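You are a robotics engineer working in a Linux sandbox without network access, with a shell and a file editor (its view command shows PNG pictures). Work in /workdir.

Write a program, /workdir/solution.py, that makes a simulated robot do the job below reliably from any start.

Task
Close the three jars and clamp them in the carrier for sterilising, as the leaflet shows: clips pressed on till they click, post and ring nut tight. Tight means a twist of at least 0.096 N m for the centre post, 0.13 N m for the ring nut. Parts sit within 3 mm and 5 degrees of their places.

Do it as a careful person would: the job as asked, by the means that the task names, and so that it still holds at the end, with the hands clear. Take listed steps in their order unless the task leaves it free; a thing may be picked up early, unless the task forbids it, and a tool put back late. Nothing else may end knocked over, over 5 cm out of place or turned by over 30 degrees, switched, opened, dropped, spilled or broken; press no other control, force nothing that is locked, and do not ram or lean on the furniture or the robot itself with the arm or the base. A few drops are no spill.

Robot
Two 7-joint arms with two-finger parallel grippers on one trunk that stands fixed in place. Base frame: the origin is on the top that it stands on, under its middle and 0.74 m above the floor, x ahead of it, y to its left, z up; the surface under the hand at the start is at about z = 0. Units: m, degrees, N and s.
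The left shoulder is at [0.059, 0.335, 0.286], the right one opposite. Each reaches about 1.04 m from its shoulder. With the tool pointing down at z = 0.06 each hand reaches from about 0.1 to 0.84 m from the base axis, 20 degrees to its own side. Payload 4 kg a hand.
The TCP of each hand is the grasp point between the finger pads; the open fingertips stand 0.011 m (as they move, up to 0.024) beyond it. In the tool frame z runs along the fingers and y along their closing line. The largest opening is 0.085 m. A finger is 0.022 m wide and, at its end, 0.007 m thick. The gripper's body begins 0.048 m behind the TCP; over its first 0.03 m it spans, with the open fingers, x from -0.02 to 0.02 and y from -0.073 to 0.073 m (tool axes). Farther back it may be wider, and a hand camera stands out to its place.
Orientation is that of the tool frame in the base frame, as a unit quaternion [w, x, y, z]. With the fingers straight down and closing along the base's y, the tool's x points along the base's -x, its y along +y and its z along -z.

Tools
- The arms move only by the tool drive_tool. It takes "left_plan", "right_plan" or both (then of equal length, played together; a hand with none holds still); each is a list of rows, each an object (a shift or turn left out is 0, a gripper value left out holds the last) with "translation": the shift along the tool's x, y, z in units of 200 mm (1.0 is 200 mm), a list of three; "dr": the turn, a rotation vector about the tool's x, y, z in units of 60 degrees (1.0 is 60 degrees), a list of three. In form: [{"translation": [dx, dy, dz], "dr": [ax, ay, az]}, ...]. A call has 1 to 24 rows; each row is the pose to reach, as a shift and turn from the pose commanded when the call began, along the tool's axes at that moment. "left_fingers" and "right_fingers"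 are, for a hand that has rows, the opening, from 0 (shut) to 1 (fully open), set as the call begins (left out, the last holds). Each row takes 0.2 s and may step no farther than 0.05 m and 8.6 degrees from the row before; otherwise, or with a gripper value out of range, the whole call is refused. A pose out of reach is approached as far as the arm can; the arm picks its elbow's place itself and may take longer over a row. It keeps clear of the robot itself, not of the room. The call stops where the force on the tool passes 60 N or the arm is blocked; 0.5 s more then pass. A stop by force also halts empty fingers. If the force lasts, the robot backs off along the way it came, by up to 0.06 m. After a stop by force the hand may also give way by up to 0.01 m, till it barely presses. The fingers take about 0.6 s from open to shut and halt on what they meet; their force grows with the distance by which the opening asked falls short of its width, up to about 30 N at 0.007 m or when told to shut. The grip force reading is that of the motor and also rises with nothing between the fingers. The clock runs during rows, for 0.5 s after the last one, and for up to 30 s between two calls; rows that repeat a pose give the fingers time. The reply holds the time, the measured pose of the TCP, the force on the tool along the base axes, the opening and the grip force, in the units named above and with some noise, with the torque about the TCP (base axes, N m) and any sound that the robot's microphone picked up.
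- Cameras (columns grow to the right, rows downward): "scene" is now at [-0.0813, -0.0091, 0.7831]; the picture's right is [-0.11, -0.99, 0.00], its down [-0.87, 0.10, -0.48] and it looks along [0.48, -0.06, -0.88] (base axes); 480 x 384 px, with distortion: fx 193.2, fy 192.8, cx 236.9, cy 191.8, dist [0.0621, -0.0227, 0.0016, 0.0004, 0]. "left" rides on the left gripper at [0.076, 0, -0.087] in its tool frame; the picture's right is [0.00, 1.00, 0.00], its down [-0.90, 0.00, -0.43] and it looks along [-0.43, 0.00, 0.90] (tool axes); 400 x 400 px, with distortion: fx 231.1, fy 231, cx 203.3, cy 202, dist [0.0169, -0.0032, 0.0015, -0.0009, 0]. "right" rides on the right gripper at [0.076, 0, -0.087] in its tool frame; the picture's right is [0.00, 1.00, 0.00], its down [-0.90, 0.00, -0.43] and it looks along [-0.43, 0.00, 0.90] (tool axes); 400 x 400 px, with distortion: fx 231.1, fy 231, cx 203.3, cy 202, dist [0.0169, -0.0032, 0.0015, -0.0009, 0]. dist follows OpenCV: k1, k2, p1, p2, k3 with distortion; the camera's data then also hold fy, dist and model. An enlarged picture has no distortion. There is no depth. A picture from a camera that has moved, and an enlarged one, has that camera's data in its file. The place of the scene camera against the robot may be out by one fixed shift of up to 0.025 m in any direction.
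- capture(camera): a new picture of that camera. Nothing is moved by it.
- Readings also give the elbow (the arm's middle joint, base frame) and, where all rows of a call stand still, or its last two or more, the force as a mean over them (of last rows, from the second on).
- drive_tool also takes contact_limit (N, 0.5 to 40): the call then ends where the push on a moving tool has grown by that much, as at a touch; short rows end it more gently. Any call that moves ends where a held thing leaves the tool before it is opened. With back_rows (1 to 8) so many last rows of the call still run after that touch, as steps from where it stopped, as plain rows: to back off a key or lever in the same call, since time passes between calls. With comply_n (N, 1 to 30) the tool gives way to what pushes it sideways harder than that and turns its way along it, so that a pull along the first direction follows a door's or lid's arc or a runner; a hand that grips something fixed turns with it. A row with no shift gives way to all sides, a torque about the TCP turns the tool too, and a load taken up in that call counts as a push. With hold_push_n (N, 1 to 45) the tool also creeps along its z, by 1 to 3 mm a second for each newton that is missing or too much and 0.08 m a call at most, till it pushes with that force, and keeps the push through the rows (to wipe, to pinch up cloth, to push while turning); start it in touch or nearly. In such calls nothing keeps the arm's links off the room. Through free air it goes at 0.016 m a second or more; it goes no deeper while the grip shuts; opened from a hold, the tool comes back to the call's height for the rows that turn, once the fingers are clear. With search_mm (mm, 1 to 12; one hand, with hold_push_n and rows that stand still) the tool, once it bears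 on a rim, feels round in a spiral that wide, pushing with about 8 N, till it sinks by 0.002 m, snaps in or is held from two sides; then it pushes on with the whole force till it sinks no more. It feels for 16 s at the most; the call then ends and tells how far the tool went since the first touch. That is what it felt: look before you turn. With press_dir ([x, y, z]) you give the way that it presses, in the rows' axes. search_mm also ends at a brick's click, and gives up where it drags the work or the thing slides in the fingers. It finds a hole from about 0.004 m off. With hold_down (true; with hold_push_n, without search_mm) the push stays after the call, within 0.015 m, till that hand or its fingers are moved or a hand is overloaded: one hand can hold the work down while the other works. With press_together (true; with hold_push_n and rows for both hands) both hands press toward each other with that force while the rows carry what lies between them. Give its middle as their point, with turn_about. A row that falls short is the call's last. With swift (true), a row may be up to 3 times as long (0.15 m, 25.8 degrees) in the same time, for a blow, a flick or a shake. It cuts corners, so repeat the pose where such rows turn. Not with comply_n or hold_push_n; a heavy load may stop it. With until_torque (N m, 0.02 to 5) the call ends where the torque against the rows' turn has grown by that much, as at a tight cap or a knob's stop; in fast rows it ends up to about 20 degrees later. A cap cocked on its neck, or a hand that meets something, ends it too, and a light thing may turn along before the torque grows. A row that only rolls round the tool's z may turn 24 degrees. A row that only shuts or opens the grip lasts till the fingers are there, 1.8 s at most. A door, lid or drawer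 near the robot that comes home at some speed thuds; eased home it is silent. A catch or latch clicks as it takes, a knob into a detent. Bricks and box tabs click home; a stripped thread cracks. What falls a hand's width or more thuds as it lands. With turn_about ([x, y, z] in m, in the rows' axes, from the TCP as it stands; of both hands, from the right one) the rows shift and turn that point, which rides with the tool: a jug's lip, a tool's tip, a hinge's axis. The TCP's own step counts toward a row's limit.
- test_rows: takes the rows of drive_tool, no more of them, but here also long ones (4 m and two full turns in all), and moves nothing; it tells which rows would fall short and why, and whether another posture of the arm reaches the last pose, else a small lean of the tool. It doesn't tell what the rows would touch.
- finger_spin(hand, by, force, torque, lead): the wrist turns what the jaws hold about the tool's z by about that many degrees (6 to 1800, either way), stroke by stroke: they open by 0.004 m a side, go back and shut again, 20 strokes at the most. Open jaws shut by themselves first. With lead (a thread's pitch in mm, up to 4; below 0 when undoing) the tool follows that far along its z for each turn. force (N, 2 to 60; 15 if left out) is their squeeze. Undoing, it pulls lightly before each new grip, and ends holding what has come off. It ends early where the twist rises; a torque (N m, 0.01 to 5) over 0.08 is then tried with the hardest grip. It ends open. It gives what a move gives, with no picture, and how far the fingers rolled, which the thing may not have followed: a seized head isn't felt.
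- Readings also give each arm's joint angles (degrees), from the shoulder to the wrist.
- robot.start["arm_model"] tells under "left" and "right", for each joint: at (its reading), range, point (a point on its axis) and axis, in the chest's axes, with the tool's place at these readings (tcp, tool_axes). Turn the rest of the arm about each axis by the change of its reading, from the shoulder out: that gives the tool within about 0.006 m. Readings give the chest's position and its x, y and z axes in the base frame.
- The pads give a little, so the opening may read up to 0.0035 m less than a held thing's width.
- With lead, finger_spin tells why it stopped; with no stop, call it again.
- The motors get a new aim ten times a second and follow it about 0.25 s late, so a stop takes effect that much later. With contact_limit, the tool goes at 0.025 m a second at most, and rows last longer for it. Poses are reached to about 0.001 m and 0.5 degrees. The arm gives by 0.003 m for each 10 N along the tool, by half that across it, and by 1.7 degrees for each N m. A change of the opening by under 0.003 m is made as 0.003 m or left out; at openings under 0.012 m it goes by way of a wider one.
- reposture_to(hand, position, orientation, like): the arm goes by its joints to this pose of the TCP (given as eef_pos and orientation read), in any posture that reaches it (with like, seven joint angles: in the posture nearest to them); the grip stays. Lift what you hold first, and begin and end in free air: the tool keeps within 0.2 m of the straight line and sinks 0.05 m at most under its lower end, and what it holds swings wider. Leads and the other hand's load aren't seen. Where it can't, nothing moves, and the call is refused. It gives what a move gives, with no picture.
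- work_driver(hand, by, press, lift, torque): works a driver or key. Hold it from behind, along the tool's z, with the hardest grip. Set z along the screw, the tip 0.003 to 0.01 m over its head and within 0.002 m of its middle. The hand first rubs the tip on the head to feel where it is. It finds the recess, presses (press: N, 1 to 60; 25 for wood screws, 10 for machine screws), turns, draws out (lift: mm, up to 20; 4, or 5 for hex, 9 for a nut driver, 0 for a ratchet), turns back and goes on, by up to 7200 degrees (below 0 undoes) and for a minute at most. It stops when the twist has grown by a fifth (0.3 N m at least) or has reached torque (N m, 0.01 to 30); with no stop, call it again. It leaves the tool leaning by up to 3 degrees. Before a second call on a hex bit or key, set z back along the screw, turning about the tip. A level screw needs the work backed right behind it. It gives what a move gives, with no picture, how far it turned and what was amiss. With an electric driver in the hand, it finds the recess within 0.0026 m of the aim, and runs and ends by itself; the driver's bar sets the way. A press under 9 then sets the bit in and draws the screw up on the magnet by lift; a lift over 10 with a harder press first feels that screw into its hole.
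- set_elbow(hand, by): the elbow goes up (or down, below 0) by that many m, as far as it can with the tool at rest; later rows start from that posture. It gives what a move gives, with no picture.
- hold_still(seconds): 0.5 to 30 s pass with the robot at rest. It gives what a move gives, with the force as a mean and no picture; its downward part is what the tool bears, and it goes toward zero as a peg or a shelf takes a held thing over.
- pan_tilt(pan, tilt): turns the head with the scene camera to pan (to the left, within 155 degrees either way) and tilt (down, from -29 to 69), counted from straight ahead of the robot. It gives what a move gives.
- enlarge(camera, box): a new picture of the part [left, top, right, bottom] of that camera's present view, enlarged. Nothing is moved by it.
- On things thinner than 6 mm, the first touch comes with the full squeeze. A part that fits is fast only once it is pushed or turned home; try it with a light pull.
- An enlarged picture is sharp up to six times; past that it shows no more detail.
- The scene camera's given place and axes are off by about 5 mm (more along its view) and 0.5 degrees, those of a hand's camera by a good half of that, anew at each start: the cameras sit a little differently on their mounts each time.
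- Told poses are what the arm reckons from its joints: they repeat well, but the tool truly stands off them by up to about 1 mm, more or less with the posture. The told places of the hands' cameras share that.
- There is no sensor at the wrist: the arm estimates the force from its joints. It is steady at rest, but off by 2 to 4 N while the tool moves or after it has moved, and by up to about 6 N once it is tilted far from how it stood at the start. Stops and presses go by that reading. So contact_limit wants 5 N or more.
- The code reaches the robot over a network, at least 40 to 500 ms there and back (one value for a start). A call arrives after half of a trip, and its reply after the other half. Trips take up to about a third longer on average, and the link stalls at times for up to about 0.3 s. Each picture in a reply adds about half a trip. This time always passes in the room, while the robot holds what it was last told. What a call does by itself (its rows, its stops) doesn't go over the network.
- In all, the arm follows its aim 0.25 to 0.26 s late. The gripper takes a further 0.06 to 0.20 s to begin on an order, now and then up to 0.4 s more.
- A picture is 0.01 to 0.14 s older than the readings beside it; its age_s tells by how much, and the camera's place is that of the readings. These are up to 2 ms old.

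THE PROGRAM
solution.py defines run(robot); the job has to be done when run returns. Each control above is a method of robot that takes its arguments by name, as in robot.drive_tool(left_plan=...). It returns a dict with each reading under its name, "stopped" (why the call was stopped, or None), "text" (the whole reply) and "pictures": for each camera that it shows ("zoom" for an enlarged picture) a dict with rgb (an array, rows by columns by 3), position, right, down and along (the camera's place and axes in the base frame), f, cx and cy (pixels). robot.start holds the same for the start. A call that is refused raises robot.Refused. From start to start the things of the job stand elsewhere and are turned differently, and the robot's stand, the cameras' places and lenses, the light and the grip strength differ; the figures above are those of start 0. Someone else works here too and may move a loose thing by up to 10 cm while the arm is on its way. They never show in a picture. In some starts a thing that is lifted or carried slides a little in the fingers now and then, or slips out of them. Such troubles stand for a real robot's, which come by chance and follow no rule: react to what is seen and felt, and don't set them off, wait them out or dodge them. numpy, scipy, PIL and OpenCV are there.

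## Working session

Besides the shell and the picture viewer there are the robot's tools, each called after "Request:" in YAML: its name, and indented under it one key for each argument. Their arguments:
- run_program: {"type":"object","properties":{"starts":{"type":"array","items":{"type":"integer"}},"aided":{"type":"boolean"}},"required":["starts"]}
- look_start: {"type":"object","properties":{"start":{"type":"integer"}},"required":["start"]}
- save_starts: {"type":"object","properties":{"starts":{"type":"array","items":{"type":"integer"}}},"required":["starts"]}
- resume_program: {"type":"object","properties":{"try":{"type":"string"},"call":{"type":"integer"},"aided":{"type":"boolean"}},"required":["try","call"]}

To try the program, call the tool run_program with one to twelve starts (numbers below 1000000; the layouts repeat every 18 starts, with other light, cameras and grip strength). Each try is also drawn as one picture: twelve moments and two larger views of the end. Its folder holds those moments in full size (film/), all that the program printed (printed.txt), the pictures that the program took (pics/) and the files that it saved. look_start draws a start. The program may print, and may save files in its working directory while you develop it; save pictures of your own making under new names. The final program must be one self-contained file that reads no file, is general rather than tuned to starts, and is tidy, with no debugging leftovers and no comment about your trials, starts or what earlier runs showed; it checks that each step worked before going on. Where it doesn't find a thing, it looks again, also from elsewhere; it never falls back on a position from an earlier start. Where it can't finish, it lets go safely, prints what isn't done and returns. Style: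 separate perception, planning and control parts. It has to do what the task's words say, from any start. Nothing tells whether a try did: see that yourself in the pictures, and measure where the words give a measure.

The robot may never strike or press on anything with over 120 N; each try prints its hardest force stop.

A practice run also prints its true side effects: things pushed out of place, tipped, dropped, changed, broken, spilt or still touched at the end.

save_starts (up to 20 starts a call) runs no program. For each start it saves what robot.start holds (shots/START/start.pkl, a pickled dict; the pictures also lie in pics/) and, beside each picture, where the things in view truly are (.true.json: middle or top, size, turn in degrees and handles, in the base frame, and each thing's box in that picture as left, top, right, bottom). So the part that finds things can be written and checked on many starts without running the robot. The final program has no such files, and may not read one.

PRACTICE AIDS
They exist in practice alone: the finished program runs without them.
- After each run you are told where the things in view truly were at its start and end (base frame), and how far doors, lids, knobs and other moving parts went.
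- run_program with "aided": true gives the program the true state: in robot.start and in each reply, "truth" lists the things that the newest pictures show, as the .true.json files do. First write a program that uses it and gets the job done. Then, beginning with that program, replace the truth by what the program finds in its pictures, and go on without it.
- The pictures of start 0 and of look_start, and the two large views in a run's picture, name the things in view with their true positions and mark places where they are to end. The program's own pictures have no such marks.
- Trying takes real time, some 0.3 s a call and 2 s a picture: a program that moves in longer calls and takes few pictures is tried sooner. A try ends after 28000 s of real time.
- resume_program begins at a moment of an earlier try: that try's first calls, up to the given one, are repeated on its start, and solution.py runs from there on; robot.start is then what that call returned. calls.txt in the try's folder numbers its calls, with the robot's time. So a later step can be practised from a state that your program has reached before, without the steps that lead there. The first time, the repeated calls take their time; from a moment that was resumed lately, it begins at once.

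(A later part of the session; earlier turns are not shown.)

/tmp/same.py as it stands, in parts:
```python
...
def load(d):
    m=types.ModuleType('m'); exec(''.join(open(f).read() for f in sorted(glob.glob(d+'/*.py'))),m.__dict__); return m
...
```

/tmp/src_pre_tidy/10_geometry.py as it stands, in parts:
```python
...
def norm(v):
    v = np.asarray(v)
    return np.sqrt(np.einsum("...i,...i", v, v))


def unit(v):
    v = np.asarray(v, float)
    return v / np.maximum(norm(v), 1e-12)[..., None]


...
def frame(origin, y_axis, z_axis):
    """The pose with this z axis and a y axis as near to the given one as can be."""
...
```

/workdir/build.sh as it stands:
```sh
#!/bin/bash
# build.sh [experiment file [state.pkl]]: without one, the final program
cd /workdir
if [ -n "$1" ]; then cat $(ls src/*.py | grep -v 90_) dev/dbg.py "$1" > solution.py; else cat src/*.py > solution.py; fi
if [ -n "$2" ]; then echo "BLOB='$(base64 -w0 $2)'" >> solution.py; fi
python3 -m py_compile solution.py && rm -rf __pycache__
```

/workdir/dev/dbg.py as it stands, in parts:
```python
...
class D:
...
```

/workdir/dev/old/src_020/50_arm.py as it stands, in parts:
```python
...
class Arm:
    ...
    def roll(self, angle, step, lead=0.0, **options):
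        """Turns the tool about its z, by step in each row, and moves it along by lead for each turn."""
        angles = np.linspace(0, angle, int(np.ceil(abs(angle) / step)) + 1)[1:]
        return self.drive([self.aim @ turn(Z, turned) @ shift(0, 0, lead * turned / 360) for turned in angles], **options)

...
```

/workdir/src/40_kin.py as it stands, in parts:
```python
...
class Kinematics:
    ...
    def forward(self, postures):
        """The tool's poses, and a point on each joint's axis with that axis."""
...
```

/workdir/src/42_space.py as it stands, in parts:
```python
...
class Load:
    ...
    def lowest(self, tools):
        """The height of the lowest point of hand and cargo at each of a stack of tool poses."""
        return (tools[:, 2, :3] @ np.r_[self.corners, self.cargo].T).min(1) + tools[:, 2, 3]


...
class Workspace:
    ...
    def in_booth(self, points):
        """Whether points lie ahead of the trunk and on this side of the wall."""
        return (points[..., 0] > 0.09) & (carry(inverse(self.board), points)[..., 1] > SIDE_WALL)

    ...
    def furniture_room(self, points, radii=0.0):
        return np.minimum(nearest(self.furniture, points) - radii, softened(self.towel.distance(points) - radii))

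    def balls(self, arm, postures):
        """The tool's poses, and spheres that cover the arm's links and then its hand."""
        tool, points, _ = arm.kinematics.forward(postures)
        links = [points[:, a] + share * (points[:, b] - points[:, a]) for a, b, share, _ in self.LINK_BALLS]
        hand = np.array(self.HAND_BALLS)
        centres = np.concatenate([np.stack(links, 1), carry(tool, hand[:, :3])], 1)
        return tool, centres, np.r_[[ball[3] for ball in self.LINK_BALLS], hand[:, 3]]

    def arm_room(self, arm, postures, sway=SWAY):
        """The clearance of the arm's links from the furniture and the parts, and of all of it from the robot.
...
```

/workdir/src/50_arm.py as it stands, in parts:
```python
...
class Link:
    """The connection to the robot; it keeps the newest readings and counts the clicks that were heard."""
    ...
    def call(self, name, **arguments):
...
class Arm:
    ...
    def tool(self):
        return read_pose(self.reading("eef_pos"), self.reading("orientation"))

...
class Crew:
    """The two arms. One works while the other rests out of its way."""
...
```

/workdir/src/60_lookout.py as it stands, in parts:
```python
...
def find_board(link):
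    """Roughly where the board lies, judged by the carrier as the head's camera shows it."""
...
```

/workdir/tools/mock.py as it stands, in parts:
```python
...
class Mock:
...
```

```bash
cd /workdir && cat dev/dbg.py dev/all.py | cut -c1-220; cat tools/hits.py | head -14; sed -n 1,30p src/00_head.py
```

```text
import sys, resource, pickle, time, json, os, base64, traceback, glob
from PIL import Image, ImageDraw
np.set_printoptions(precision=1,suppress=True,linewidth=200)
KINDS={k.name:k for k in (BOARD,STICKS,CARRIER,POST,JAR,SEAL,LID,CLIP,HOLDER,NUT)}
class D:
    t0=time.time(); setbacks=0; n=0; t=0.0; truth=[]; lines=[]; fits=[]; job=None; pics=0; things={}
def log(*a,loud=False):
    s=f'[{D.n}|{D.t:.0f}s] '+' '.join(str(x) for x in a)
    with open('log.txt','a') as f: f.write(s+'\n')
    if loud: print(s)
def pp(pose):
    return '(%.1f,%.1f,%.1f|y%.1f t%.1f)'%(*(pose[:3,3]*1e3),bearing(pose[:3,0]),angle_between(pose[:3,2],Z))
def true_near(kind,point):
    c=[t for t in D.truth if t['name'].split()[-1]==kind.name or (kind is CARRIER and 'base' in t['name'])]
    if not c: return ''
    t=min(c,key=lambda t:norm(np.array(t['centre'])-point))
    return 'TRUE(%.0f,%.0f,%.0f|y%.0f t%.0f z%.0f-%.0f)'%(*(np.array(t['centre'])*1e3),t.get('yaw',0),t.get('tilt',0),*(np.array(t['foot_top_z'])*1e3))
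_call=Link.call
def call(self,name,**k):
    D.n+=1; self.before=self.readings
    try: r=_call(self,name,**k)
    except Setback as e: log('!! REFUSED',str(e)[:140],loud=True); raise
    D.t=r.get('time_s',D.t)
    if name in('drive_tool','reposture_to'):
        with open('moves.pkl','ab') as f: pickle.dump((D.n,name,k,{a:b for a,b in self.before.items() if 'joint' in a or 'eef' in a or 'orient' in a},{a:b for a,b in r.items() if 'joint' in a or 'eef' in a or 'orient' in
    if D.t>globals().get('SIM_LIMIT',3200) or time.time()-D.t0>60*globals().get('REAL_LIMIT',110): raise Enough('out of time')
    if r.get('truth'): D.truth=r['truth']
    D.camera=k.get('camera')
    extra=[l for l in r['text'].split('\n') if l and not l.startswith(('left_','right_','chest','head','time_s')) and 'joints allow' not in l]
    side='left' if 'left_plan' in k else 'right' if 'right_plan' in k else k.get('hand')
    if side:
        opts={a.replace(side+'_',''):round(b,3) for a,b in k.items() if not a.endswith('plan') and a not in('position','orientation','like','hand')}
        log('    .',name[:5],side[0],len(k.get(side+'_plan',())),opts or '',np.array(r[side+'_eef_pos'])*1e3,'F',r[side+'_wrist_force'],'Mz',r[side+'_moment'][2],'o',r[side+'_opening'],'g',r[side+'_gripper_force'],[e[:11
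        if r.get('stopped') and not({'contact_limit','until_torque','torque','search_mm'}&set(k)): log('!!',name,r['stopped'][:100],loud=True); log('   posture',r[side+'_joint angles'])
    return r
Link.call=call
_pinit=Picture.__init__
def pinit(self,data,camera,tool=np.eye(4),hand=()):
    _pinit(self,data,camera,tool,hand); self.n=D.n
    os.makedirs('p',exist_ok=True)
    pickle.dump(dict(data={k:(np.asarray(v) if k=='rgb' else v) for k,v in data.items()},side=D.camera,tool=tool,mount=camera.mount,error=camera.error,cast=camera.cast,hand=[(s.half,s.pose) for s in hand],truth=D.truth),
Picture.__init__=pinit
def overlay(fit,tag,k=2):
    ims=[]
    for t in fit.traces:
        miss,w=t.match(fit.pose,0.0004)
        im=(255*(t.picture.rgb/255)**(1/1.3)).astype(np.uint8); im=cv2.resize(im,None,fx=k,fy=k,interpolation=cv2.INTER_CUBIC)
        for p,ww in zip(t.pixels,w):
            cv2.circle(im,tuple(int(round(v*16)) for v in (p+0.5)*k-0.5),int(16*1.0),(0,255,255) if ww>0.35 else (255,0,255),-1,cv2.LINE_AA,4)
        ims.append(im[:800,:800])
    if ims:
        os.makedirs('o',exist_ok=True); h=min(i.shape[0] for i in ims)
        Image.fromarray(np.concatenate([i[:h] for i in ims],1)).save(f'o/{D.n:04d}_{tag}.jpg',quality=88)
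def state(job):
    parts=job.crew.space.parts
    return dict(n=D.n,board=job.crew.space.board,parts=[(p.kind.name,p.pose,p.held,p.lost,p.fitted) for p in parts],
        seats=[parts.index(s.part) if s.part in parts else None for s in job.seats],model=job.link.robot.start['arm_model'],
        arms=[dict(aim=a.aim,error=a.camera.error,mount=a.camera.mount,cast=a.camera.cast,rest=a.rest_posture,resting=a.resting,opening=a.load.opening,hold=a.load.hold,part=parts.index(a.load.part) if a.load.part else No
_fit=Lookout.fit
def fit(self,part,pictures,ties,guess=None,**o):
    f=_fit(self,part,pictures,ties,guess,**o); tag=('held_' if part.held else '')+part.kind.name
    log('  fit',tag,'%.2f/%d c%.2f'%(f.score,f.support,clarity(f)),pp(f.pose),'d',(carry(f.pose,part.kind.middle)-carry(f.guess,part.kind.middle))*1e3,'%.1f'%gap(f.pose,f.guess)[1],true_near(part.kind,part.middle()))
    overlay(f,tag+str(len(glob.glob(f'o/{D.n:04d}_*')))); pickle.dump(dict(kind=part.kind.name,guess=f.guess,pose=f.pose,ties=ties,pics=[p.n for p in pictures],held=part.held,parts=[(p.kind.name,p.pose,p.held,p.lost,p.fi
    return f
Lookout.fit=fit
_identify=best_fit
def best_fit(kind,point,pictures,*a,**k):
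    f=_identify(kind,point,pictures,*a,**k); ok=clarity(f)
    log('  identify',kind.name,'%.2f'%f.score,'c%.2f'%ok,pp(f.pose),'mid',carry(f.pose,kind.middle)*1e3,true_near(kind,point),[p.n for p in pictures]); overlay(f,'id_'+kind.name,1)
    return f
def traced(cls,name,say,loud=False):
    inner=getattr(cls,name)
    def outer(self,*a,**k):
        c=time.process_time()
        try: r=inner(self,*a,**k)
        except Setback as e:
            log(name,'SETBACK',e); raise
        log(name,say(self,r,*a),'cpu %.1f'%(time.process_time()-c),loud=loud); return r
    setattr(cls,name,outer)
def say_move(m): return f'{m.arm.side} {m.part.kind.name} {pp(m.part.pose)} w{m.grip.width*1e3:.0f}/{gap(m.grip.pose,m.grip.approach)[1]:.0f} pitch {pitch(m.part.pose@m.grip.approach):.0f}->{pitch(m.goals[0]@m.grip.pose)
traced(Planner,'next_move',lambda s,r,*a:say_move(r))
traced(Lookout,'calibrate',lambda s,r,arm:f'{arm.side} {arm.camera.error[:3,3]*1e3} {turn_vector(np.eye(4),arm.camera.error).round(2).tolist()} carrier {pp(s.carrier.pose)}')
traced(Lookout,'survey',lambda s,r:f'board {pp(s.space.board)} missing {[k.name for k in STOCK if s.missing(k)]}',loud=True)
traced(Handler,'lower',lambda s,r,*a:'%.1f mm above'%(r*1e3))
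traced(Handler,'press',lambda s,r,*a:'%.1f mm above'%(r*1e3))
traced(Handler,'pick',lambda s,r,*a:'')
traced(Lookout,'follow_leads',lambda s,r,scan,places:f'{len(places)} places missing {[k.name for k in STOCK if s.missing(k)]}')
traced(Lookout,'inspect',lambda s,r,kind,place:f'{kind.name} {place*1e3} missing {s.missing(kind)}')
traced(Lookout,'find_carrier',lambda s,r,*a:pp(s.carrier.pose))
_tighten=Fitter.tighten
def tighten(stroke,thread):
    L=[]
    def s2(left): L.append(stroke(left)); return L[-1]
    r=_tighten(s2,thread); log('strokes',' '.join('%.0f%s'%(a,'!'*b) for a,b in L)); log('tighten %.0f'%r[0],' '.join('%.0f%s'%(a,'!'*b) for a,b in L if b),r[1],loud=True); return r
Fitter.tighten=staticmethod(tighten)
_seat=Lookout.check_seat
def check_seat(self,part): log('check_seat'); return _seat(self,part)
Lookout.check_seat=check_seat
_let=Handler.let_go
def let_go(arm,opening):
    part=arm.load.part; _let(arm,opening)
    if part and part.kind in(POST,LID,CLIP,NUT) and part.pose[2,3]>0.02: D.job.lookout.fit(part,[arm.shoot(part.middle(),part.kind.radius+0.01)],leeway(4,6))
Handler.let_go=staticmethod(let_go)
_jinit=Job.__init__
def jinit(self,robot): _jinit(self,robot); D.job=self
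Job.__init__=jinit
traced(Handler,'line_up',lambda s,r,*a:pp(r))
def say_hold(s,r,arm,*a):
    l=arm.load; return 'hold %s seen %s'%(pp(l.hold),pp(l.seen))
traced(Lookout,'measure_hold',say_hold)
_follow=Lookout.follow_hold
def follow(self,arm):
    l=arm.load; _follow(self,arm)
    if arm.load is not l: log('SLID',l.part.kind.name,(carry(arm.load.hold,l.part.kind.middle)-carry(l.hold,l.part.kind.middle))*1e3,turn_vector(l.hold,arm.load.hold),loud=True)
Lookout.follow_hold=follow
traced(Arm,'view',lambda s,r,*a:s.side)
class Enough(Exception): pass
_clear=Handler.clear_hand
def clear(self,arm):
    if not sys.exc_info()[0]: return _clear(self,arm)
    D.setbacks+=1; log('CLEAR HAND',traceback.format_exc().strip().split('\n')[-1][:130])
    if D.setbacks>globals().get('LIMIT',9): raise Enough()
    return _clear(self,arm)
Handler.clear_hand=clear
_fill=Job.fill
def fill(self,seat):
    r=_fill(self,seat); self.link.call('hold_still',seconds=0.5)
    pickle.dump(state(self),open(f'state{D.n}.pkl','wb')); log('DONE',seat.kind.name,seat.part and pp(seat.part.pose),seat.part and true_near(seat.kind,seat.part.middle())); return r
Job.fill=fill
def restore(robot,blob,fresh=False):
    S=pickle.loads(base64.b64decode(blob)); D.n=3 if fresh else S['n']+3
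    start=robot.start; start['arm_model']=S['model']; start.setdefault('pictures',{})
    for side in('left','right'): start['pictures'][side]=robot.capture(camera=side)['pictures'][side]
    r=robot.hold_still(seconds=0.5); start.update({k:v for k,v in r.items() if k!='pictures'})
    global find_board
    find_board=lambda link:S['board']
    job=Job(robot); space=job.crew.space; space.parts=[]
    for name,pose,*flags in S['parts']:
        p=job.lookout.carrier if name=='carrier' else Part(KINDS[name],pose)
        p.pose=pose; p.held,p.lost,p.fitted=flags; space.parts.append(p)
    for seat,i in zip(job.seats,S['seats']): seat.part=None if i is None else space.parts[i]
    for a,s in zip(job.crew.arms,S['arms']):
        a.aim,a.camera.error,a.camera.mount,a.resting=s['aim'],s['error'],s['mount'],s['resting']
        a.camera.cast,a.rest_posture=s['cast'],s['rest']
        if fresh: a.aim,a.resting,a.rest_posture=a.tool,False,a.posture; continue
        a.load=Load(s['opening'],None if s['part'] is None else space.parts[s['part']],s['hold'])
    return job
def checkpoint(job):
    job.link.call('hold_still',seconds=0.5); pickle.dump(state(job),open(f'state{D.n}.pkl','wb')); log('CHECKPOINT')
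def begin(robot):
    if 'BLOB' in globals(): return restore(robot,BLOB)
    job=Job(robot); job.lookout.survey(); checkpoint(job); return job
def run(robot):
    t0=time.time()
    try:
        job=begin(robot)
        for seat in job.seats:
            if not seat.part: job.fill(seat)
        job.wind_up()
    except Exception: log(traceback.format_exc()[-500:],loud=True)
    log('END real %.0f min cpu %.0f min rss %.0f MB'%((time.time()-t0)/60,time.process_time()/60,resource.getrusage(resource.RUSAGE_SELF).ru_maxrss/1024),loud=True)
from st import *
import re,os
def moves(run):
    f=open(f'/workdir/runs/{run}/moves.pkl','rb'); out={}
    while True:
        try: c,name,k,b,a=pickle.load(f); out[c]=(name,k,b,a)
        except EOFError: return out
if __name__=='__main__':
  for run,call in (('025_start54',778),('025_start61',836),('025_start70',747),('025_start70',1092),('022_start14',210),('022_start14',211),('021_start14',826)):
    ss=sorted(int(f.split('state')[-1][:-4]) for f in glob.glob(f'/workdir/runs/{run}/state*.pkl'))
    S=pickle.load(open(f'/workdir/runs/{run}/state{([s for s in ss if s<call] or ss)[-1]}.pkl','rb'))
    m=mock.Mock(int(run.split('start')[1])%18,G); crew=Crew(Link(m),S['board']); sp=crew.space; arm=crew.arms[1]
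    arm.kinematics=Kinematics(S['model']['right'],shift(0,0,0.2859))
    name,k,b,a=moves(run)[call]
"""Closes three jars and clamps them in the sterilising carrier.

The steps follow the leaflet: centre post, jars, seals, lids, clips, holder, ring nut.
Lengths are in metres and angles in degrees; a pose is a 4 x 4 matrix in the base frame.
"""
import contextlib
import copy
import functools
import itertools

import cv2
import numpy as np
from scipy import ndimage
from scipy.spatial import ConvexHull
from scipy.spatial.transform import Rotation

MM = 0.001
X, Y, Z = np.eye(3)


class Setback(Exception):
    """A step did not work out, but may be tried again."""


class Unreachable(Setback):
    """There is no free way to a pose."""


def persist(step, *arguments, tries=3):
    """Takes a step, and takes it again if it does not work out."""
```

```bash
cd /workdir && cat > dev/swivel.py <<'E'
def run(robot):
    link=Link(robot); crew=Crew(link,find_board(link)); sp=crew.space
    rng=np.random.default_rng(int(abs(crew.arms[0].posture).sum()*1000)); data=[]
    pickle.dump(dict(board=sp.board,model=robot.start['arm_model']),open('info.pkl','wb'))
    def ask(arm,like,tag):
        pose=arm.kinematics.forward(like[None])[0][0]; q0=arm.posture; t=D.t
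        try: r=link.call("reposture_to",hand=arm.side,position=pose[:3,3].tolist(),orientation=np.roll(Rotation.from_matrix(pose[:3,:3]).as_quat(),1).tolist(),like=like.tolist()); st=r['stopped']
        except Unreachable as e: st='REFUSED '+str(e)
        data.append(dict(h=arm.side,q0=q0,like=like,q1=arm.posture,stopped=st,dt=D.t-t,tag=tag,other=[a.posture for a in crew.arms if a is not arm][0]))
        pickle.dump(data,open('data.pkl','wb')); return st
    global log
    log=lambda *a,**k:None
    for arm in crew.arms:
        k=arm.kinematics; n0=len(data); lim=np.array([160,105,165,0,120,90,110]); goal=None
        for _ in range(3000):
            if len(data)-n0>(110 if arm.side=='left' or not sp.in_booth(arm.tool[:3,3]) or len(data)-n0>200 else 60): break
            q=arm.posture
            if goal is None or np.abs(goal-q).max()<12 or rng.uniform()<0.1:
                goal=rng.uniform(-lim,lim); goal[3]=rng.uniform(15,130)
            d=goal-q; like=q+d*min(1,33/np.abs(d).max()); P=np.linspace(q,like,8)
            room=np.minimum(sp.arm_room(arm,P),np.minimum(sp.furniture_room(sp.balls(arm,P)[1][:,11:],0.08).min(1),arm.load.lowest(k.forward(P)[0])-0.12))
            if room[1:].min()<min(0.04,room[0]-0.001): goal=None; continue
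            st=ask(arm,like,'go')
            if st: goal=None
            elif np.abs(arm.posture-like).max()>8: ask(arm,like,'again')
    print(len(data),sum(bool(d['stopped']) for d in data),D.t)
E
./build.sh dev/swivel.py
```

```text
(no output)
```

Request:
run_program:
  starts: [3,22,57,65,72,74]

```text
start 3: the program ran to its end; ended at 529 s after 224 calls; force stops 0; side effects: none; picture: runs/028_start3/film.png
truly, at the start (base frame, m): little coulis jar middle [0.233, 0.059, 0.05], turned -121.0 degrees; rubber seal middle [0.269, 0.185, 0.019], turned -90.0 degrees; glass lid middle [0.281, -0.289, 0.018], turned -176.0 degrees; little coulis jar middle [0.389, 0.046, 0.05], turned 85.0 degrees; rubber seal middle [0.365, 0.185, 0.019], turned -90.0 degrees; little coulis jar middle [0.507, 0.057, 0.05], turned 84.0 degrees; rubber seal middle [0.461, 0.185, 0.019], turned -90.0 degrees; three-armed holder middle [0.278, -0.18, 0.018], turned 90.0 degrees; spring clip middle [0.3, -0.459, 0.018], turned -37.0 degrees; spring clip middle [0.255, -0.384, 0.017], turned -87.0 degrees; spring clip middle [0.422, -0.423, 0.017], turned -36.0 degrees; centre post middle [0.255, -0.035, 0.072], turned -90.0 degrees; ring nut middle [0.201, -0.071, 0.015], turned -90.0 degrees; blue hand towel middle [0.208, -0.537, 0.585], its own corners [[0.335, -0.536, 0.433], [0.098, -0.529, 0.444], [0.073, -0.54, 0.456], [0.343, -0.547, 0.461]], 6% lying open; carrier base middle [0.405, -0.105, 0.025], turned -90.0 degrees; little blue t-shirt middle [0.486, 0.383, 0.035], its own corners (two of the hem, then the upper outer ends) [[0.411, 0.385, 0.002], [0.477, 0.39, 0.001], [0.539, 0.292, 0.001], [0.428, 0.465, 0.001]], the middle of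 its top edge [0.575, 0.36, 0.002], 21% lying open
truly, at the end (base frame, m): little coulis jar middle [0.233, 0.059, 0.05], turned -121.0 degrees; rubber seal middle [0.269, 0.185, 0.019], turned -90.0 degrees; glass lid middle [0.281, -0.289, 0.018], turned -176.0 degrees; little coulis jar middle [0.389, 0.046, 0.05], turned 85.0 degrees; rubber seal middle [0.365, 0.185, 0.019], turned -90.0 degrees; glass lid middle [0.365, -0.29, 0.018], turned -90.0 degrees; little coulis jar middle [0.507, 0.057, 0.05], turned 84.0 degrees; rubber seal middle [0.461, 0.185, 0.019], turned -90.0 degrees; glass lid middle [0.467, -0.274, 0.018], turned -131.0 degrees; three-armed holder middle [0.278, -0.18, 0.018], turned 90.0 degrees; spring clip middle [0.3, -0.459, 0.018], turned -37.0 degrees; spring clip middle [0.255, -0.384, 0.017], turned -87.0 degrees; spring clip middle [0.422, -0.423, 0.017], turned -36.0 degrees; centre post middle [0.255, -0.035, 0.072], turned -90.0 degrees; ring nut middle [0.201, -0.071, 0.015], turned -90.0 degrees
222 2 528.7

start 22: the program ran to its end; ended at 523 s after 224 calls; force stops 0; side effects: none; picture: runs/028_start22/film.png
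truly, at the start (base frame, m): little coulis jar middle [0.169, 0.14, 0.05], turned 122.0 degrees; rubber seal middle [0.219, 0.235, 0.019], turned -90.0 degrees; glass lid middle [0.23, -0.262, 0.018], turned 78.0 degrees; little coulis jar middle [0.343, 0.112, 0.05], turned 148.0 degrees; rubber seal middle [0.315, 0.235, 0.019], turned -90.0 degrees; little coulis jar middle [0.445, 0.116, 0.05], turned -44.0 degrees; rubber seal middle [0.411, 0.235, 0.019], turned -90.0 degrees; glass lid middle [0.411, -0.24, 0.018], turned -90.0 degrees; three-armed holder middle [0.228, -0.13, 0.018], turned 90.0 degrees; spring clip middle [0.244, -0.412, 0.016], turned 31.0 degrees; spring clip middle [0.315, -0.345, 0.03], turned -90.0 degrees; spring clip middle [0.449, -0.358, 0.017], turned -88.0 degrees; centre post middle [0.205, 0.015, 0.072], turned -90.0 degrees; ring nut middle [0.155, -0.036, 0.015], turned -90.0 degrees; little blue t-shirt middle [0.436, 0.433, 0.035], its own corners (two of the hem, then the upper outer ends) [[0.361, 0.434, 0.002], [0.427, 0.44, 0.001], [0.489, 0.341, 0.001], [0.378, 0.515, 0.001]], the middle of its top edge [0.526, 0.41, 0.002], 21% lying open; carrier base middle [0.355, -0.055, 0.025], turned -90.0 degrees
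truly, at the end (base frame, m): little coulis jar middle [0.169, 0.14, 0.05], turned 122.0 degrees; rubber seal middle [0.219, 0.235, 0.019], turned -90.0 degrees; glass lid middle [0.23, -0.262, 0.018], turned 78.0 degrees; little coulis jar middle [0.343, 0.112, 0.05], turned 148.0 degrees; rubber seal middle [0.315, 0.235, 0.019], turned -90.0 degrees; glass lid middle [0.315, -0.24, 0.018], turned -90.0 degrees; little coulis jar middle [0.445, 0.116, 0.05], turned -44.0 degrees; rubber seal middle [0.411, 0.235, 0.019], turned -90.0 degrees; glass lid middle [0.411, -0.24, 0.018], turned -90.0 degrees; three-armed holder middle [0.228, -0.13, 0.018], turned 90.0 degrees; spring clip middle [0.244, -0.412, 0.016], turned 31.0 degrees; spring clip middle [0.315, -0.345, 0.03], turned -90.0 degrees; spring clip middle [0.449, -0.358, 0.017], turned -88.0 degrees; centre post middle [0.205, 0.015, 0.072], turned -90.0 degrees; ring nut middle [0.155, -0.036, 0.015], turned -90.0 degrees
222 0 522.9

start 57: the program ran to its end; ended at 517 s after 226 calls; force stops 0; side effects: none; picture: runs/028_start57/film.png
truly, at the start (base frame, m): little coulis jar middle [0.233, 0.059, 0.05], turned -121.0 degrees; rubber seal middle [0.269, 0.185, 0.019], turned -90.0 degrees; little coulis jar middle [0.389, 0.046, 0.05], turned 85.0 degrees; rubber seal middle [0.365, 0.185, 0.019], turned -90.0 degrees; little coulis jar middle [0.507, 0.057, 0.05], turned 84.0 degrees; rubber seal middle [0.461, 0.185, 0.019], turned -90.0 degrees; three-armed holder middle [0.278, -0.18, 0.018], turned 90.0 degrees; spring clip middle [0.3, -0.459, 0.018], turned -37.0 degrees; spring clip middle [0.255, -0.384, 0.017], turned -87.0 degrees; spring clip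 middle [0.422, -0.423, 0.017], turned -36.0 degrees; centre post middle [0.255, -0.035, 0.072], turned -90.0 degrees; ring nut middle [0.201, -0.071, 0.015], turned -90.0 degrees; carrier base middle [0.405, -0.105, 0.025], turned -90.0 degrees; jar carrier work board middle [0.365, -0.105, 0.012], turned -90.0 degrees; blue hand towel middle [0.208, -0.537, 0.585], its own corners [[0.335, -0.536, 0.433], [0.098, -0.529, 0.444], [0.073, -0.54, 0.456], [0.343, -0.547, 0.461]], 6% lying open; little blue t-shirt middle [0.486, 0.383, 0.035], its own corners (two of the hem, then the upper outer ends) [[0.411, 0.385, 0.002], [0.477, 0.39, 0.001], [0.539, 0.292, 0.001], [0.428, 0.465, 0.001]], the middle of its top edge [0.575, 0.36, 0.002], 21% lying open
truly, at the end (base frame, m): little coulis jar middle [0.233, 0.059, 0.05], turned -121.0 degrees; rubber seal middle [0.269, 0.185, 0.019], turned -90.0 degrees; glass lid middle [0.281, -0.289, 0.018], turned -176.0 degrees; little coulis jar middle [0.389, 0.046, 0.05], turned 85.0 degrees; rubber seal middle [0.365, 0.185, 0.019], turned -90.0 degrees; glass lid middle [0.365, -0.29, 0.018], turned -90.0 degrees; little coulis jar middle [0.507, 0.057, 0.05], turned 84.0 degrees; rubber seal middle [0.461, 0.185, 0.019], turned -90.0 degrees; glass lid middle [0.467, -0.274, 0.018], turned -131.0 degrees; three-armed holder middle [0.278, -0.18, 0.018], turned 90.0 degrees; spring clip middle [0.3, -0.459, 0.018], turned -37.0 degrees; spring clip middle [0.255, -0.384, 0.017], turned -87.0 degrees; spring clip middle [0.422, -0.423, 0.017], turned -36.0 degrees; centre post middle [0.255, -0.035, 0.072], turned -90.0 degrees; ring nut middle [0.201, -0.071, 0.015], turned -90.0 degrees
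224 1 517.1

start 65: the program ran to its end; ended at 435 s after 224 calls; force stops 0; side effects: none; picture: runs/028_start65/film.png
truly, at the start (base frame, m): little coulis jar middle [0.269, 0.1, 0.05], turned 22.0 degrees; rubber seal middle [0.269, 0.235, 0.019], turned -90.0 degrees; glass lid middle [0.269, -0.24, 0.018], turned -90.0 degrees; little coulis jar middle [0.365, 0.13, 0.05], turned -90.0 degrees; rubber seal middle [0.365, 0.235, 0.019], turned -90.0 degrees; glass lid middle [0.365, -0.24, 0.018], turned -90.0 degrees; little coulis jar middle [0.58, 0.099, 0.03], turned 83.0 degrees; rubber seal middle [0.461, 0.235, 0.019], turned -90.0 degrees; glass lid middle [0.449, -0.214, 0.018], turned 87.0 degrees; three-armed holder middle [0.278, -0.13, 0.018], turned 90.0 degrees; spring clip middle [0.23, -0.323, 0.017], turned -58.0 degrees; spring clip middle [0.335, -0.363, 0.017], turned -25.0 degrees; spring clip middle [0.46, -0.391, 0.017], turned -143.0 degrees; centre post middle [0.255, 0.015, 0.072], turned -90.0 degrees; ring nut middle [0.25, -0.045, 0.037], turned -90.0 degrees; blue hand towel middle [0.208, -0.487, 0.585], its own corners [[0.335, -0.486, 0.433], [0.098, -0.479, 0.444], [0.073, -0.49, 0.456], [0.343, -0.497, 0.461]], 6% lying open
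truly, at the end (base frame, m): little coulis jar middle [0.269, 0.1, 0.05], turned 22.0 degrees; rubber seal middle [0.269, 0.235, 0.019], turned -90.0 degrees; glass lid middle [0.269, -0.24, 0.018], turned -90.0 degrees; little coulis jar middle [0.365, 0.13, 0.05], turned -90.0 degrees; rubber seal middle [0.365, 0.235, 0.019], turned -90.0 degrees; glass lid middle [0.365, -0.24, 0.018], turned -90.0 degrees; little coulis jar middle [0.58, 0.099, 0.03], turned 83.0 degrees; rubber seal middle [0.461, 0.235, 0.019], turned -90.0 degrees; glass lid middle [0.449, -0.214, 0.018], turned 87.0 degrees; three-armed holder middle [0.278, -0.13, 0.018], turned 90.0 degrees; spring clip middle [0.23, -0.323, 0.017], turned -58.0 degrees; spring clip middle [0.335, -0.363, 0.017], turned -25.0 degrees; spring clip middle [0.46, -0.391, 0.017], turned -143.0 degrees; centre post middle [0.255, 0.015, 0.072], turned -90.0 degrees; ring nut middle [0.25, -0.045, 0.037], turned -90.0 degrees
222 2 435.2

start 72: the program ran to its end; ended at 398 s after 224 calls; force stops 0; side effects: none; picture: runs/028_start72/film.png
truly, at the start (base frame, m): little coulis jar middle [0.247, 0.106, 0.05], turned 169.0 degrees; rubber seal middle [0.269, 0.235, 0.019], turned -90.0 degrees; glass lid middle [0.235, -0.237, 0.018], turned -93.0 degrees; little coulis jar middle [0.371, 0.096, 0.05], turned -8.0 degrees; rubber seal middle [0.365, 0.235, 0.019], turned -90.0 degrees; glass lid middle [0.365, -0.24, 0.018], turned -90.0 degrees; little coulis jar middle [0.47, 0.152, 0.05], turned -179.0 degrees; rubber seal middle [0.461, 0.235, 0.019], turned -90.0 degrees; glass lid middle [0.461, -0.24, 0.018], turned -90.0 degrees; three-armed holder middle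 [0.278, -0.13, 0.018], turned 90.0 degrees; spring clip middle [0.274, -0.329, 0.017], turned -70.0 degrees; spring clip middle [0.228, -0.355, 0.017], turned 121.0 degrees; spring clip middle [0.453, -0.319, 0.017], turned 83.0 degrees; centre post middle [0.255, 0.015, 0.072], turned -90.0 degrees; ring nut middle [0.212, -0.008, 0.014], turned 88.0 degrees; carrier base middle [0.405, -0.055, 0.025], turned -90.0 degrees
truly, at the end (base frame, m): little coulis jar middle [0.247, 0.106, 0.05], turned 169.0 degrees; rubber seal middle [0.269, 0.235, 0.019], turned -90.0 degrees; glass lid middle [0.235, -0.237, 0.018], turned -93.0 degrees; little coulis jar middle [0.371, 0.096, 0.05], turned -8.0 degrees; rubber seal middle [0.365, 0.235, 0.019], turned -90.0 degrees; glass lid middle [0.365, -0.24, 0.018], turned -90.0 degrees; little coulis jar middle [0.47, 0.152, 0.05], turned -179.0 degrees; rubber seal middle [0.461, 0.235, 0.019], turned -90.0 degrees; glass lid middle [0.461, -0.24, 0.018], turned -90.0 degrees; three-armed holder middle [0.278, -0.13, 0.018], turned 90.0 degrees; spring clip middle [0.274, -0.329, 0.017], turned -70.0 degrees; spring clip middle [0.228, -0.355, 0.017], turned 121.0 degrees; spring clip middle [0.453, -0.319, 0.017], turned 83.0 degrees; centre post middle [0.255, 0.015, 0.072], turned -90.0 degrees; ring nut middle [0.212, -0.008, 0.014], turned 88.0 degrees
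222 2 397.8

start 74: the program ran to its end; ended at 492 s after 224 calls; force stops 0; side effects: none; picture: runs/028_start74/film.png
truly, at the start (base frame, m): little coulis jar middle [0.223, 0.147, 0.05], turned -144.0 degrees; rubber seal middle [0.269, 0.235, 0.019], turned -90.0 degrees; glass lid middle [0.358, -0.412, 0.017], turned -132.0 degrees; little coulis jar middle [0.368, 0.11, 0.05], turned 150.0 degrees; rubber seal middle [0.365, 0.235, 0.019], turned -90.0 degrees; glass lid middle [0.365, -0.24, 0.018], turned -90.0 degrees; little coulis jar middle [0.495, 0.134, 0.05], turned 134.0 degrees; rubber seal middle [0.461, 0.235, 0.019], turned -90.0 degrees; glass lid middle [0.482, -0.207, 0.018], turned -77.0 degrees; three-armed holder middle [0.215, -0.111, 0.018], turned -155.0 degrees; spring clip middle [0.214, -0.399, 0.017], turned -108.0 degrees; spring clip middle [0.308, -0.296, 0.017], turned -172.0 degrees; spring clip middle [0.482, -0.407, 0.017], turned 84.0 degrees; centre post middle [0.255, 0.015, 0.072], turned -90.0 degrees; ring nut middle [0.257, 0.054, 0.02], turned 38.0 degrees; blue hand towel middle [0.208, -0.487, 0.585], its own corners [[0.335, -0.486, 0.433], [0.098, -0.479, 0.444], [0.073, -0.49, 0.456], [0.343, -0.497, 0.461]], 6% lying open
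truly, at the end (base frame, m): little coulis jar middle [0.223, 0.147, 0.05], turned -144.0 degrees; rubber seal middle [0.269, 0.235, 0.019], turned -90.0 degrees; glass lid middle [0.358, -0.412, 0.017], turned -132.0 degrees; little coulis jar middle [0.368, 0.11, 0.05], turned 150.0 degrees; rubber seal middle [0.365, 0.235, 0.019], turned -90.0 degrees; glass lid middle [0.365, -0.24, 0.018], turned -90.0 degrees; little coulis jar middle [0.495, 0.134, 0.05], turned 134.0 degrees; rubber seal middle [0.461, 0.235, 0.019], turned -90.0 degrees; glass lid middle [0.482, -0.207, 0.018], turned -77.0 degrees; three-armed holder middle [0.215, -0.111, 0.018], turned -155.0 degrees; spring clip middle [0.214, -0.399, 0.017], turned -108.0 degrees; spring clip middle [0.308, -0.296, 0.017], turned -172.0 degrees; spring clip middle [0.482, -0.407, 0.017], turned 84.0 degrees; centre post middle [0.255, 0.015, 0.072], turned -90.0 degrees; ring nut middle [0.257, 0.054, 0.02], turned 38.0 degrees; little blue t-shirt middle [0.486, 0.433, 0.035], its own corners (two of the hem, then the upper outer ends) [[0.411, 0.434, 0.002], [0.477, 0.44, 0.001], [0.539, 0.341, 0.001], [0.428, 0.515, 0.001]], the middle of its top edge [0.576, 0.41, 0.002], 21% lying open
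222 4 492.3
```

```bash
cd /workdir/tools && export OMP_NUM_THREADS=1 && cat > sw1.py <<'E'
from hits import *
np.set_printoptions(precision=0,suppress=True,linewidth=220)
m=mock.Mock(0,G); KS=m.k; R=[]
for f in sorted(glob.glob('/workdir/runs/028_*/data.pkl')):
    for i,r in enumerate(pickle.load(open(f,'rb'))):
        k=KS[r['h']]; s=np.array([1,1 if r['h']=='left' else -1,1]); r['run'],r['i']=f.split('/')[-2][9:],i
        def feats(q):
            T,p,_=k.forward(q[None]); p=p[0]; e=p[3]-k.shoulder; w=p[5]-k.shoulder; F=frame(k.shoulder,Z,w)[:3,:3]
            return np.degrees(np.arctan2(e@F[:,0],e@F[:,1]))*s[1],p[3]*s*1e3,p[5]*s*1e3,T[0,:3,3]*s*1e3
        r['sw'],r['e'],r['w'],r['t']=feats(r['like']); r['sw1'],r['e1'],_,_=feats(r['q1']); r['sw0'],r['e0'],_,_=feats(r['q0'])
        r['el']=norm(r['e']-r['e1']); r['dq']=np.abs(r['q1']-r['like']).max(); R.append(r)
if __name__=='__main__':
    print(len(R),set(str(r['stopped'])[:150] for r in R))
    go=[r for r in R if r['tag']=='go' and not r['stopped']]; el=np.array([r['el'] for r in go]); print(len(go),[(x,int((el>x).sum())) for x in (10,20,40,80,160)])
    for name,v,e in (('swivel',np.abs([r['sw'] for r in go]),(0,20,40,60,80,100,120,150,181)),('elbow z',np.array([r['e'][2] for r in go]),(0,200,250,300,350,400,500,600,999))):
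        print(name,[(a,int(((v>=a)&(v<b)).sum()),int((el[(v>=a)&(v<b)]>30).sum())) for a,b in zip(e,e[1:])])
    for j,r in sorted([(j,r) for j,r in enumerate(R) if r['tag']=='go' and not r['stopped']],key=lambda x:-x[1]['el'])[:30]:
        n=R[j+1] if j+1<len(R) and R[j+1]['tag']=='again' else None
        print(r['run'],r['i'],r['h'][0],'el %.0f sw %.0f>%.0f got %.0f'%(r['el'],r['sw0'],r['sw'],r['sw1']),r['like'].astype(int),(r['q1']-r['like']).astype(int),'dt %.1f'%r['dt'],'again %.0f'%n['el'] if n else '')
E
python3 sw1.py | sed 's/  */ /g;s/\[ /[/g'
```

```text
1334 {'REFUSED reposture_to was refused: it found no way there; nothing moved', 'None'}
1070 [(10, 231), (20, 183), (40, 175), (80, 141), (160, 38)]
swivel [(0, 387, 0), (20, 162, 0), (40, 144, 3), (60, 121, 15), (80, 119, 63), (100, 101, 87), (120, 27, 8), (150, 9, 3)]
elbow z [(0, 0, 0), (200, 2, 1), (250, 15, 14), (300, 21, 11), (350, 48, 18), (400, 230, 96), (500, 280, 38), (600, 474, 1)]
3 51 l el 317 sw -52>-88 got -18 [-87 67 110 102 3 -56 19] [-16 -42 -68 0 -6 -2 73] dt 5.3 again 313
3 200 r el 296 sw 122>163 got 51 [87 -85 16 60 59 -1 16] [-21 36 94 1 -18 -54 -79] dt 5.3 again 289
74 195 r el 291 sw 80>109 got 45 [-124 82 -118 101 34 -10 12] [-5 -40 48 0 28 -47 -68] dt 5.4 again 291
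3 121 r el 281 sw 84>118 got 48 [21 -74 47 87 -7 40 35] [-15 37 49 0 -70 39 43] dt 5.3 again 271
74 144 r el 270 sw -106>-131 got -55 [-85 89 136 76 -44 -11 -89] [8 -36 -62 0 -2 -43 63] dt 4.5 again 269
3 193 r el 265 sw 91>118 got 45 [-31 -70 48 77 -22 12 -37] [-12 35 55 0 -84 47 34] dt 5.1 again 264
22 32 l el 262 sw 52>76 got 20 [-15 51 -112 103 -69 23 -18] [-6 -36 37 0 -30 49 3] dt 4.4 again 262
74 204 r el 246 sw 86>127 got 42 [-130 67 -138 59 88 20 29] [-9 -33 75 0 -9 -53 -61] dt 4.5 again 246
3 178 r el 220 sw 94>129 got 70 [64 -92 48 79 28 28 -74] [-10 28 47 0 -97 17 66] dt 4.3 again 221
3 58 l el 213 sw -71>-114 got -71 [-88 78 134 114 3 -79 59] [15 -25 -23 0 6 3 40] dt 1.2 again 212
3 56 l el 213 sw -70>-114 got -71 [-93 80 132 113 0 -78 51] [14 -26 -25 0 6 0 40] dt 2.5 again 213
57 119 r el 205 sw 74>92 got 33 [-97 60 -110 69 -89 3 4] [3 -28 55 0 -24 37 -23] dt 3.6 again 205
72 19 l el 197 sw 99>116 got 52 [70 -66 50 63 5 58 -66] [-9 26 51 0 -65 18 34] dt 3.9 again 187
65 154 r el 196 sw -87>-108 got -51 [-83 76 118 71 67 -12 4] [0 -26 -49 0 46 36 -2] dt 4.9 again 195
3 128 r el 192 sw 90>110 got 50 [44 -73 60 66 43 -33 -36] [-3 26 50 0 -16 -20 -42] dt 4.5 again 181
72 220 r el 186 sw 77>122 got 81 [-162 86 -129 93 55 -83 -118] [-11 -22 30 0 -26 -22 -26] dt 1.0 again 178
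72 218 r el 183 sw 72>116 got 75 [-160 83 -125 93 52 -84 -122] [-9 -23 30 0 -26 -21 -26] dt 1.8 again 174
3 60 l el 181 sw -71>-109 got -73 [-83 74 132 115 5 -79 66] [13 -21 -19 0 5 2 34] dt 0.9 again 186
65 202 r el 181 sw 64>93 got 40 [-122 62 -109 66 48 -49 -17] [1 -24 49 0 -26 -18 -32] dt 2.8 again 180
3 66 l el 180 sw -73>-108 got -72 [-81 73 132 115 5 -79 70] [13 -21 -19 0 4 2 34] dt 0.9 again 180
72 103 l el 180 sw 74>115 got 71 [33 -50 30 85 89 71 -105] [-30 14 13 0 -36 -31 12] dt 1.0 again 191
3 62 l el 178 sw -72>-109 got -73 [-82 73 132 115 5 -79 68] [13 -21 -18 0 4 2 33] dt 1.0 again 181
74 116 r el 178 sw 59>71 got 23 [-100 60 -86 72 35 4 9] [15 -21 53 0 46 -36 -82] dt 6.5 again 178
3 64 l el 176 sw -72>-108 got -73 [-81 73 132 115 5 -79 69] [13 -21 -18 0 4 2 33] dt 0.8 again 176
72 216 r el 172 sw 65>107 got 69 [-157 79 -118 93 49 -86 -126] [-7 -22 27 0 -24 -18 -25] dt 1.1 again 161
72 39 l el 170 sw 69>112 got 63 [147 -72 56 71 -16 81 -49] [-8 22 37 0 -36 18 24] dt 1.1 again 164
72 35 l el 168 sw 67>109 got 61 [147 -71 57 71 -18 82 -48] [-7 22 37 0 -35 19 24] dt 1.1 again 156
72 63 l el 167 sw 67>111 got 63 [147 -71 56 71 -17 82 -48] [-7 22 37 0 -34 18 24] dt 1.0 again 160
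72 55 l el 166 sw 67>110 got 62 [147 -71 57 71 -17 82 -48] [-7 21 37 0 -34 18 24] dt 1.0 again 156
72 71 l el 166 sw 67>111 got 63 [147 -71 57 71 -17 82 -48] [-7 21 37 0 -34 18 24] dt 1.0 again 159
```

```bash
cd /workdir/tools && export OMP_NUM_THREADS=1 && cat > sw2.py <<'E'
from sw1 import *
from PIL import Image,ImageDraw
go=[r for r in R if r['tag']=='go' and not r['stopped']]
U=[]
for r in go:
    if not any(u['h']==r['h'] and np.abs(u['like']-r['like']).max()<8 for u in U): U.append(r)
if __name__=='__main__':
    print(len(U),sum(r['el']>30 for r in U))
    F={'|sw|':lambda r:abs(r['sw']),'sw':lambda r:r['sw'],'ez':lambda r:r['e'][2],'ez-wz':lambda r:r['e'][2]-r['w'][2],'ez-tz':lambda r:r['e'][2]-r['t'][2],'ex':lambda r:r['e'][0],'ey':lambda r:r['e'][1],'wz':lambda r:r['w'][2],'J4':lambda r:r['like'][3],'J6':lambda r:r['like'][5],'J2':lambda r:r['like'][1],'J3':lambda r:r['like'][2],'J1':lambda r:r['like'][0],'J5':lambda r:r['like'][4]}
    pairs=[('sw','ez'),('ez-wz','ez-tz'),('ex','ey'),('sw','J4'),('sw','J6'),('J2','J3'),('sw','wz'),('sw','J1'),('sw','J5')]
    im=Image.new('RGB',(1260,1260),'white'); d=ImageDraw.Draw(im)
    for n,(a,b) in enumerate(pairs):
        x=np.array([F[a](r) for r in U]); y=np.array([F[b](r) for r in U]); ox,oy=n%3*420+10,n//3*420+15
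        d.text((ox,oy-13),f'{a} {x.min():.0f}..{x.max():.0f}  vs {b} {y.min():.0f}..{y.max():.0f}',fill='black'); d.rectangle((ox,oy,ox+395,oy+395),outline='gray')
        for r,u,v in sorted(zip(U,(x-x.min())/np.ptp(x),(y-y.min())/np.ptp(y)),key=lambda t:t[0]['el']):
            c='red' if r['el']>80 else 'orange' if r['el']>25 else 'green' if r['el']>8 else 'lightblue'
            d.ellipse((ox+u*390,oy+390-v*390,ox+u*390+5,oy+395-v*390),fill=c)
    im.save('/tmp/sw.png')
E
python3 sw2.py
```

```text
966 96
```

View /tmp/sw.png

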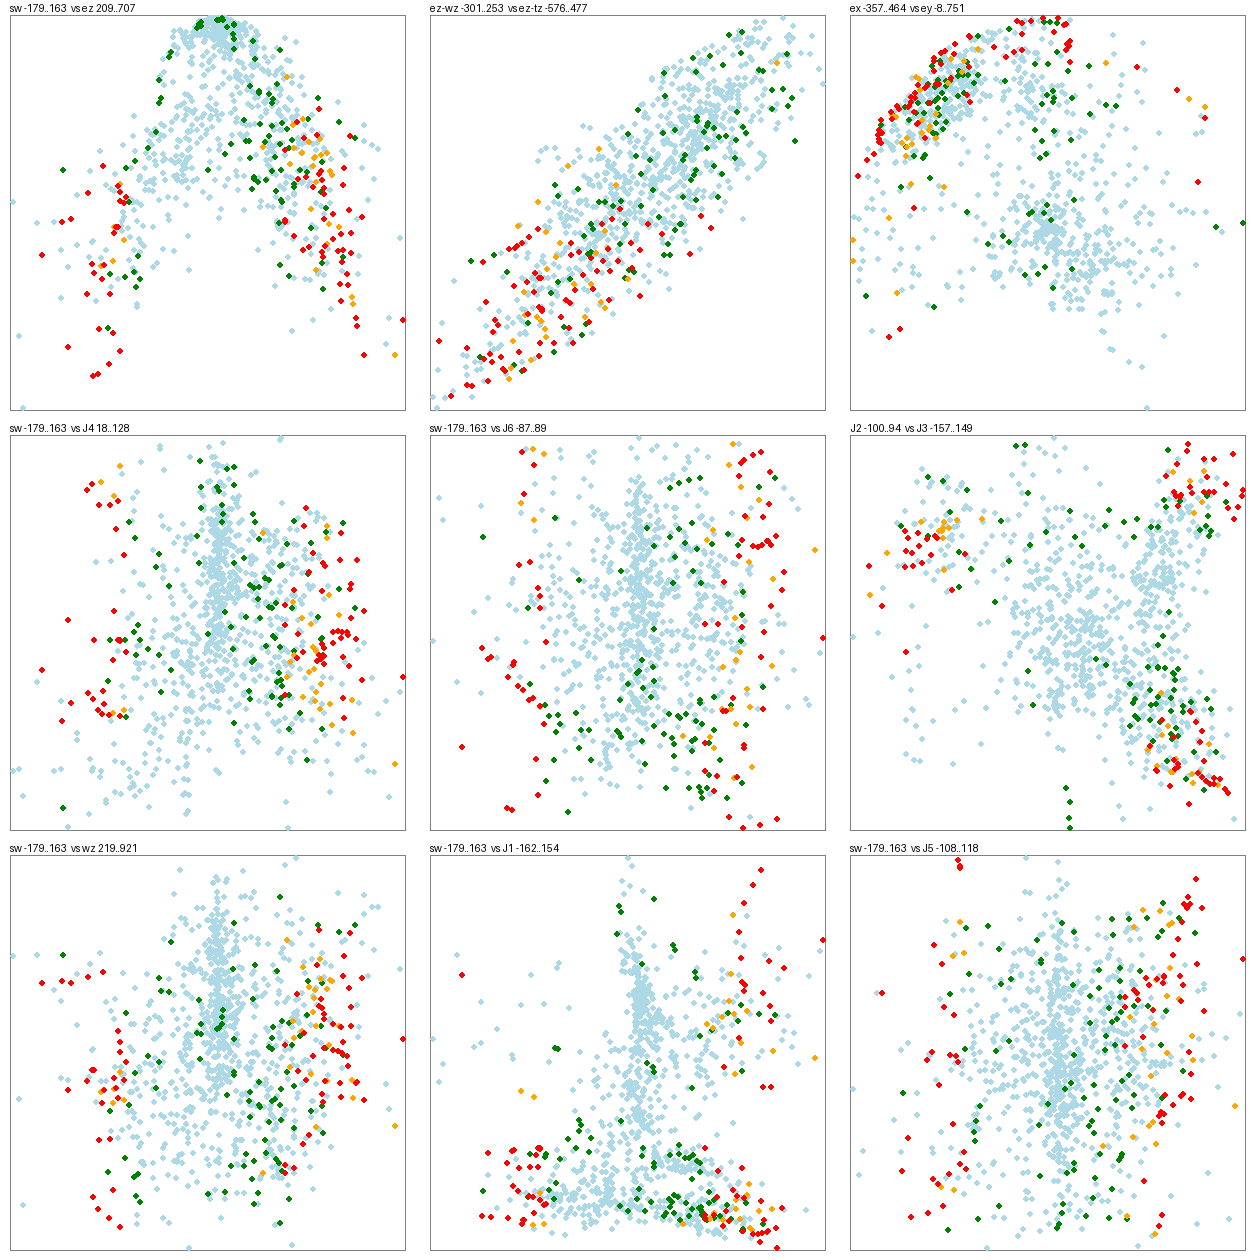

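```bash
cd /workdir/tools && export OMP_NUM_THREADS=1 && cat > sw3.py <<'E'
from sw2 import *
S=np.array([58.7,335.2,285.9])
def off(e,t):
    u=unit(t-S); v=e-S; return v-(v@u)*u
def feats(e,w,t,q):
    F={}
    for n,p in (('w',w),('t',t),('m',(w+t)/2)):
        o=off(e,p); fr=frame(S,Z,p-S)[:3,:3]
        F['o'+n+'z']=o[2]; F['o'+n+'x']=o[0]; F['o'+n+'y']=o[1]; F['u'+n+'z']=unit(o)[2]; F['up'+n]=o@fr[:,1]; F['cos'+n]=unit(o)@fr[:,1]; F['r'+n]=norm(o)
        F['ez-'+n]=e[2]-p[2]; F['ez-mid'+n]=e[2]-(p[2]+S[2])/2; F[n+'z']=p[2]
    F['ez']=e[2]; F['ex']=e[0]; F['ey']=e[1]
    for j in range(7): F['J%d'%(j+1)]=q[j]; F['|J%d|'%(j+1)]=abs(q[j])
    return F
X_=[feats(r['e'],r['w'],r['t'],r['like']) for r in U]; y=np.array([r['el']>25 for r in U]); names=list(X_[0]); A=np.array([[x[n] for n in names] for x in X_])
def best(idx,top=1):
    out=[]
    for j,n in enumerate(names):
        o=np.argsort(A[idx,j]); yy=y[idx][o]; c=np.cumsum(yy); k=np.arange(1,len(yy)+1)[:-1]; l=c[:-1]; r=c[-1]-l; m=len(yy)-k
        g=l*(k-l)/k+r*(m-r)/m; i=g.argmin(); out.append((g[i],n,A[idx,j][o][i:i+2].mean(),j,(l[i],k[i]),(r[i],m[i])))
    return sorted(out)[:top]
def tree(idx,d):
    if d==3 or y[idx].sum()<2 or (~y[idx]).sum()<2: return
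    b=best(idx,3)
    print('  '*d,[(n,round(float(t),2),tuple(map(int,l)),tuple(map(int,r))) for g,n,t,j,l,r in b]); g,n,t,j,l,r=b[0]
    tree(idx[A[idx,j]<t],d+1); tree(idx[A[idx,j]>=t],d+1)
if __name__=='__main__':
    tree(np.arange(len(U)),0)
    D_=[r for r in U if r['el']>60]; B=np.array([[feats(r['e1'],r['w'],r['t'],r['q1'])[n] for n in names] for r in D_]); B0=np.array([[feats(r['e'],r['w'],r['t'],r['like'])[n] for n in names] for r in D_])
    print('spread at the result vs asked:',sorted((round(float(B[:,j].std()/max(1e-9,np.abs(B-B0)[:,j].mean())),2),n,round(float(B[:,j].mean()),2)) for j,n in enumerate(names))[:6])
E
python3 sw3.py
```

```text
 [('utz', 0.25, (87, 186), (12, 780)), ('umz', 0.12, (78, 152), (21, 814)), ('cosm', 0.11, (75, 142), (24, 824))]
   [('J4', 49.08, (4, 54), (83, 132)), ('|J4|', 49.08, (4, 54), (83, 132)), ('rm', 171.73, (4, 53), (83, 133))]
     [('ex', -356.07, (2, 2), (2, 52)), ('ez-midt', -175.74, (2, 2), (2, 52)), ('otz', -81.26, (4, 10), (0, 44))]
     [('ez-m', -113.43, (72, 95), (11, 37)), ('ez-t', -113.95, (75, 103), (8, 29)), ('|J5|', 29.04, (22, 54), (61, 78))]
   [('cosw', 0.09, (5, 13), (7, 767)), ('uwz', 0.07, (5, 13), (7, 767)), ('umz', 0.4, (10, 65), (2, 715))]
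     [('J2', 56.92, (2, 10), (3, 3)), ('omx', -233.77, (2, 10), (3, 3)), ('otx', -245.76, (2, 10), (3, 3))]
     [('umz', 0.4, (5, 52), (2, 715)), ('cosm', 0.45, (5, 53), (2, 714)), ('utz', 0.44, (5, 63), (2, 704))]
spread at the result vs asked: [(0.42, 'cosw', 0.5), (0.43, 'uwz', 0.43), (0.45, 'ez-midw', 121.53), (0.46, 'cosm', 0.41), (0.46, 'ez-midm', 85.02), (0.46, 'owz', 90.7)]
```

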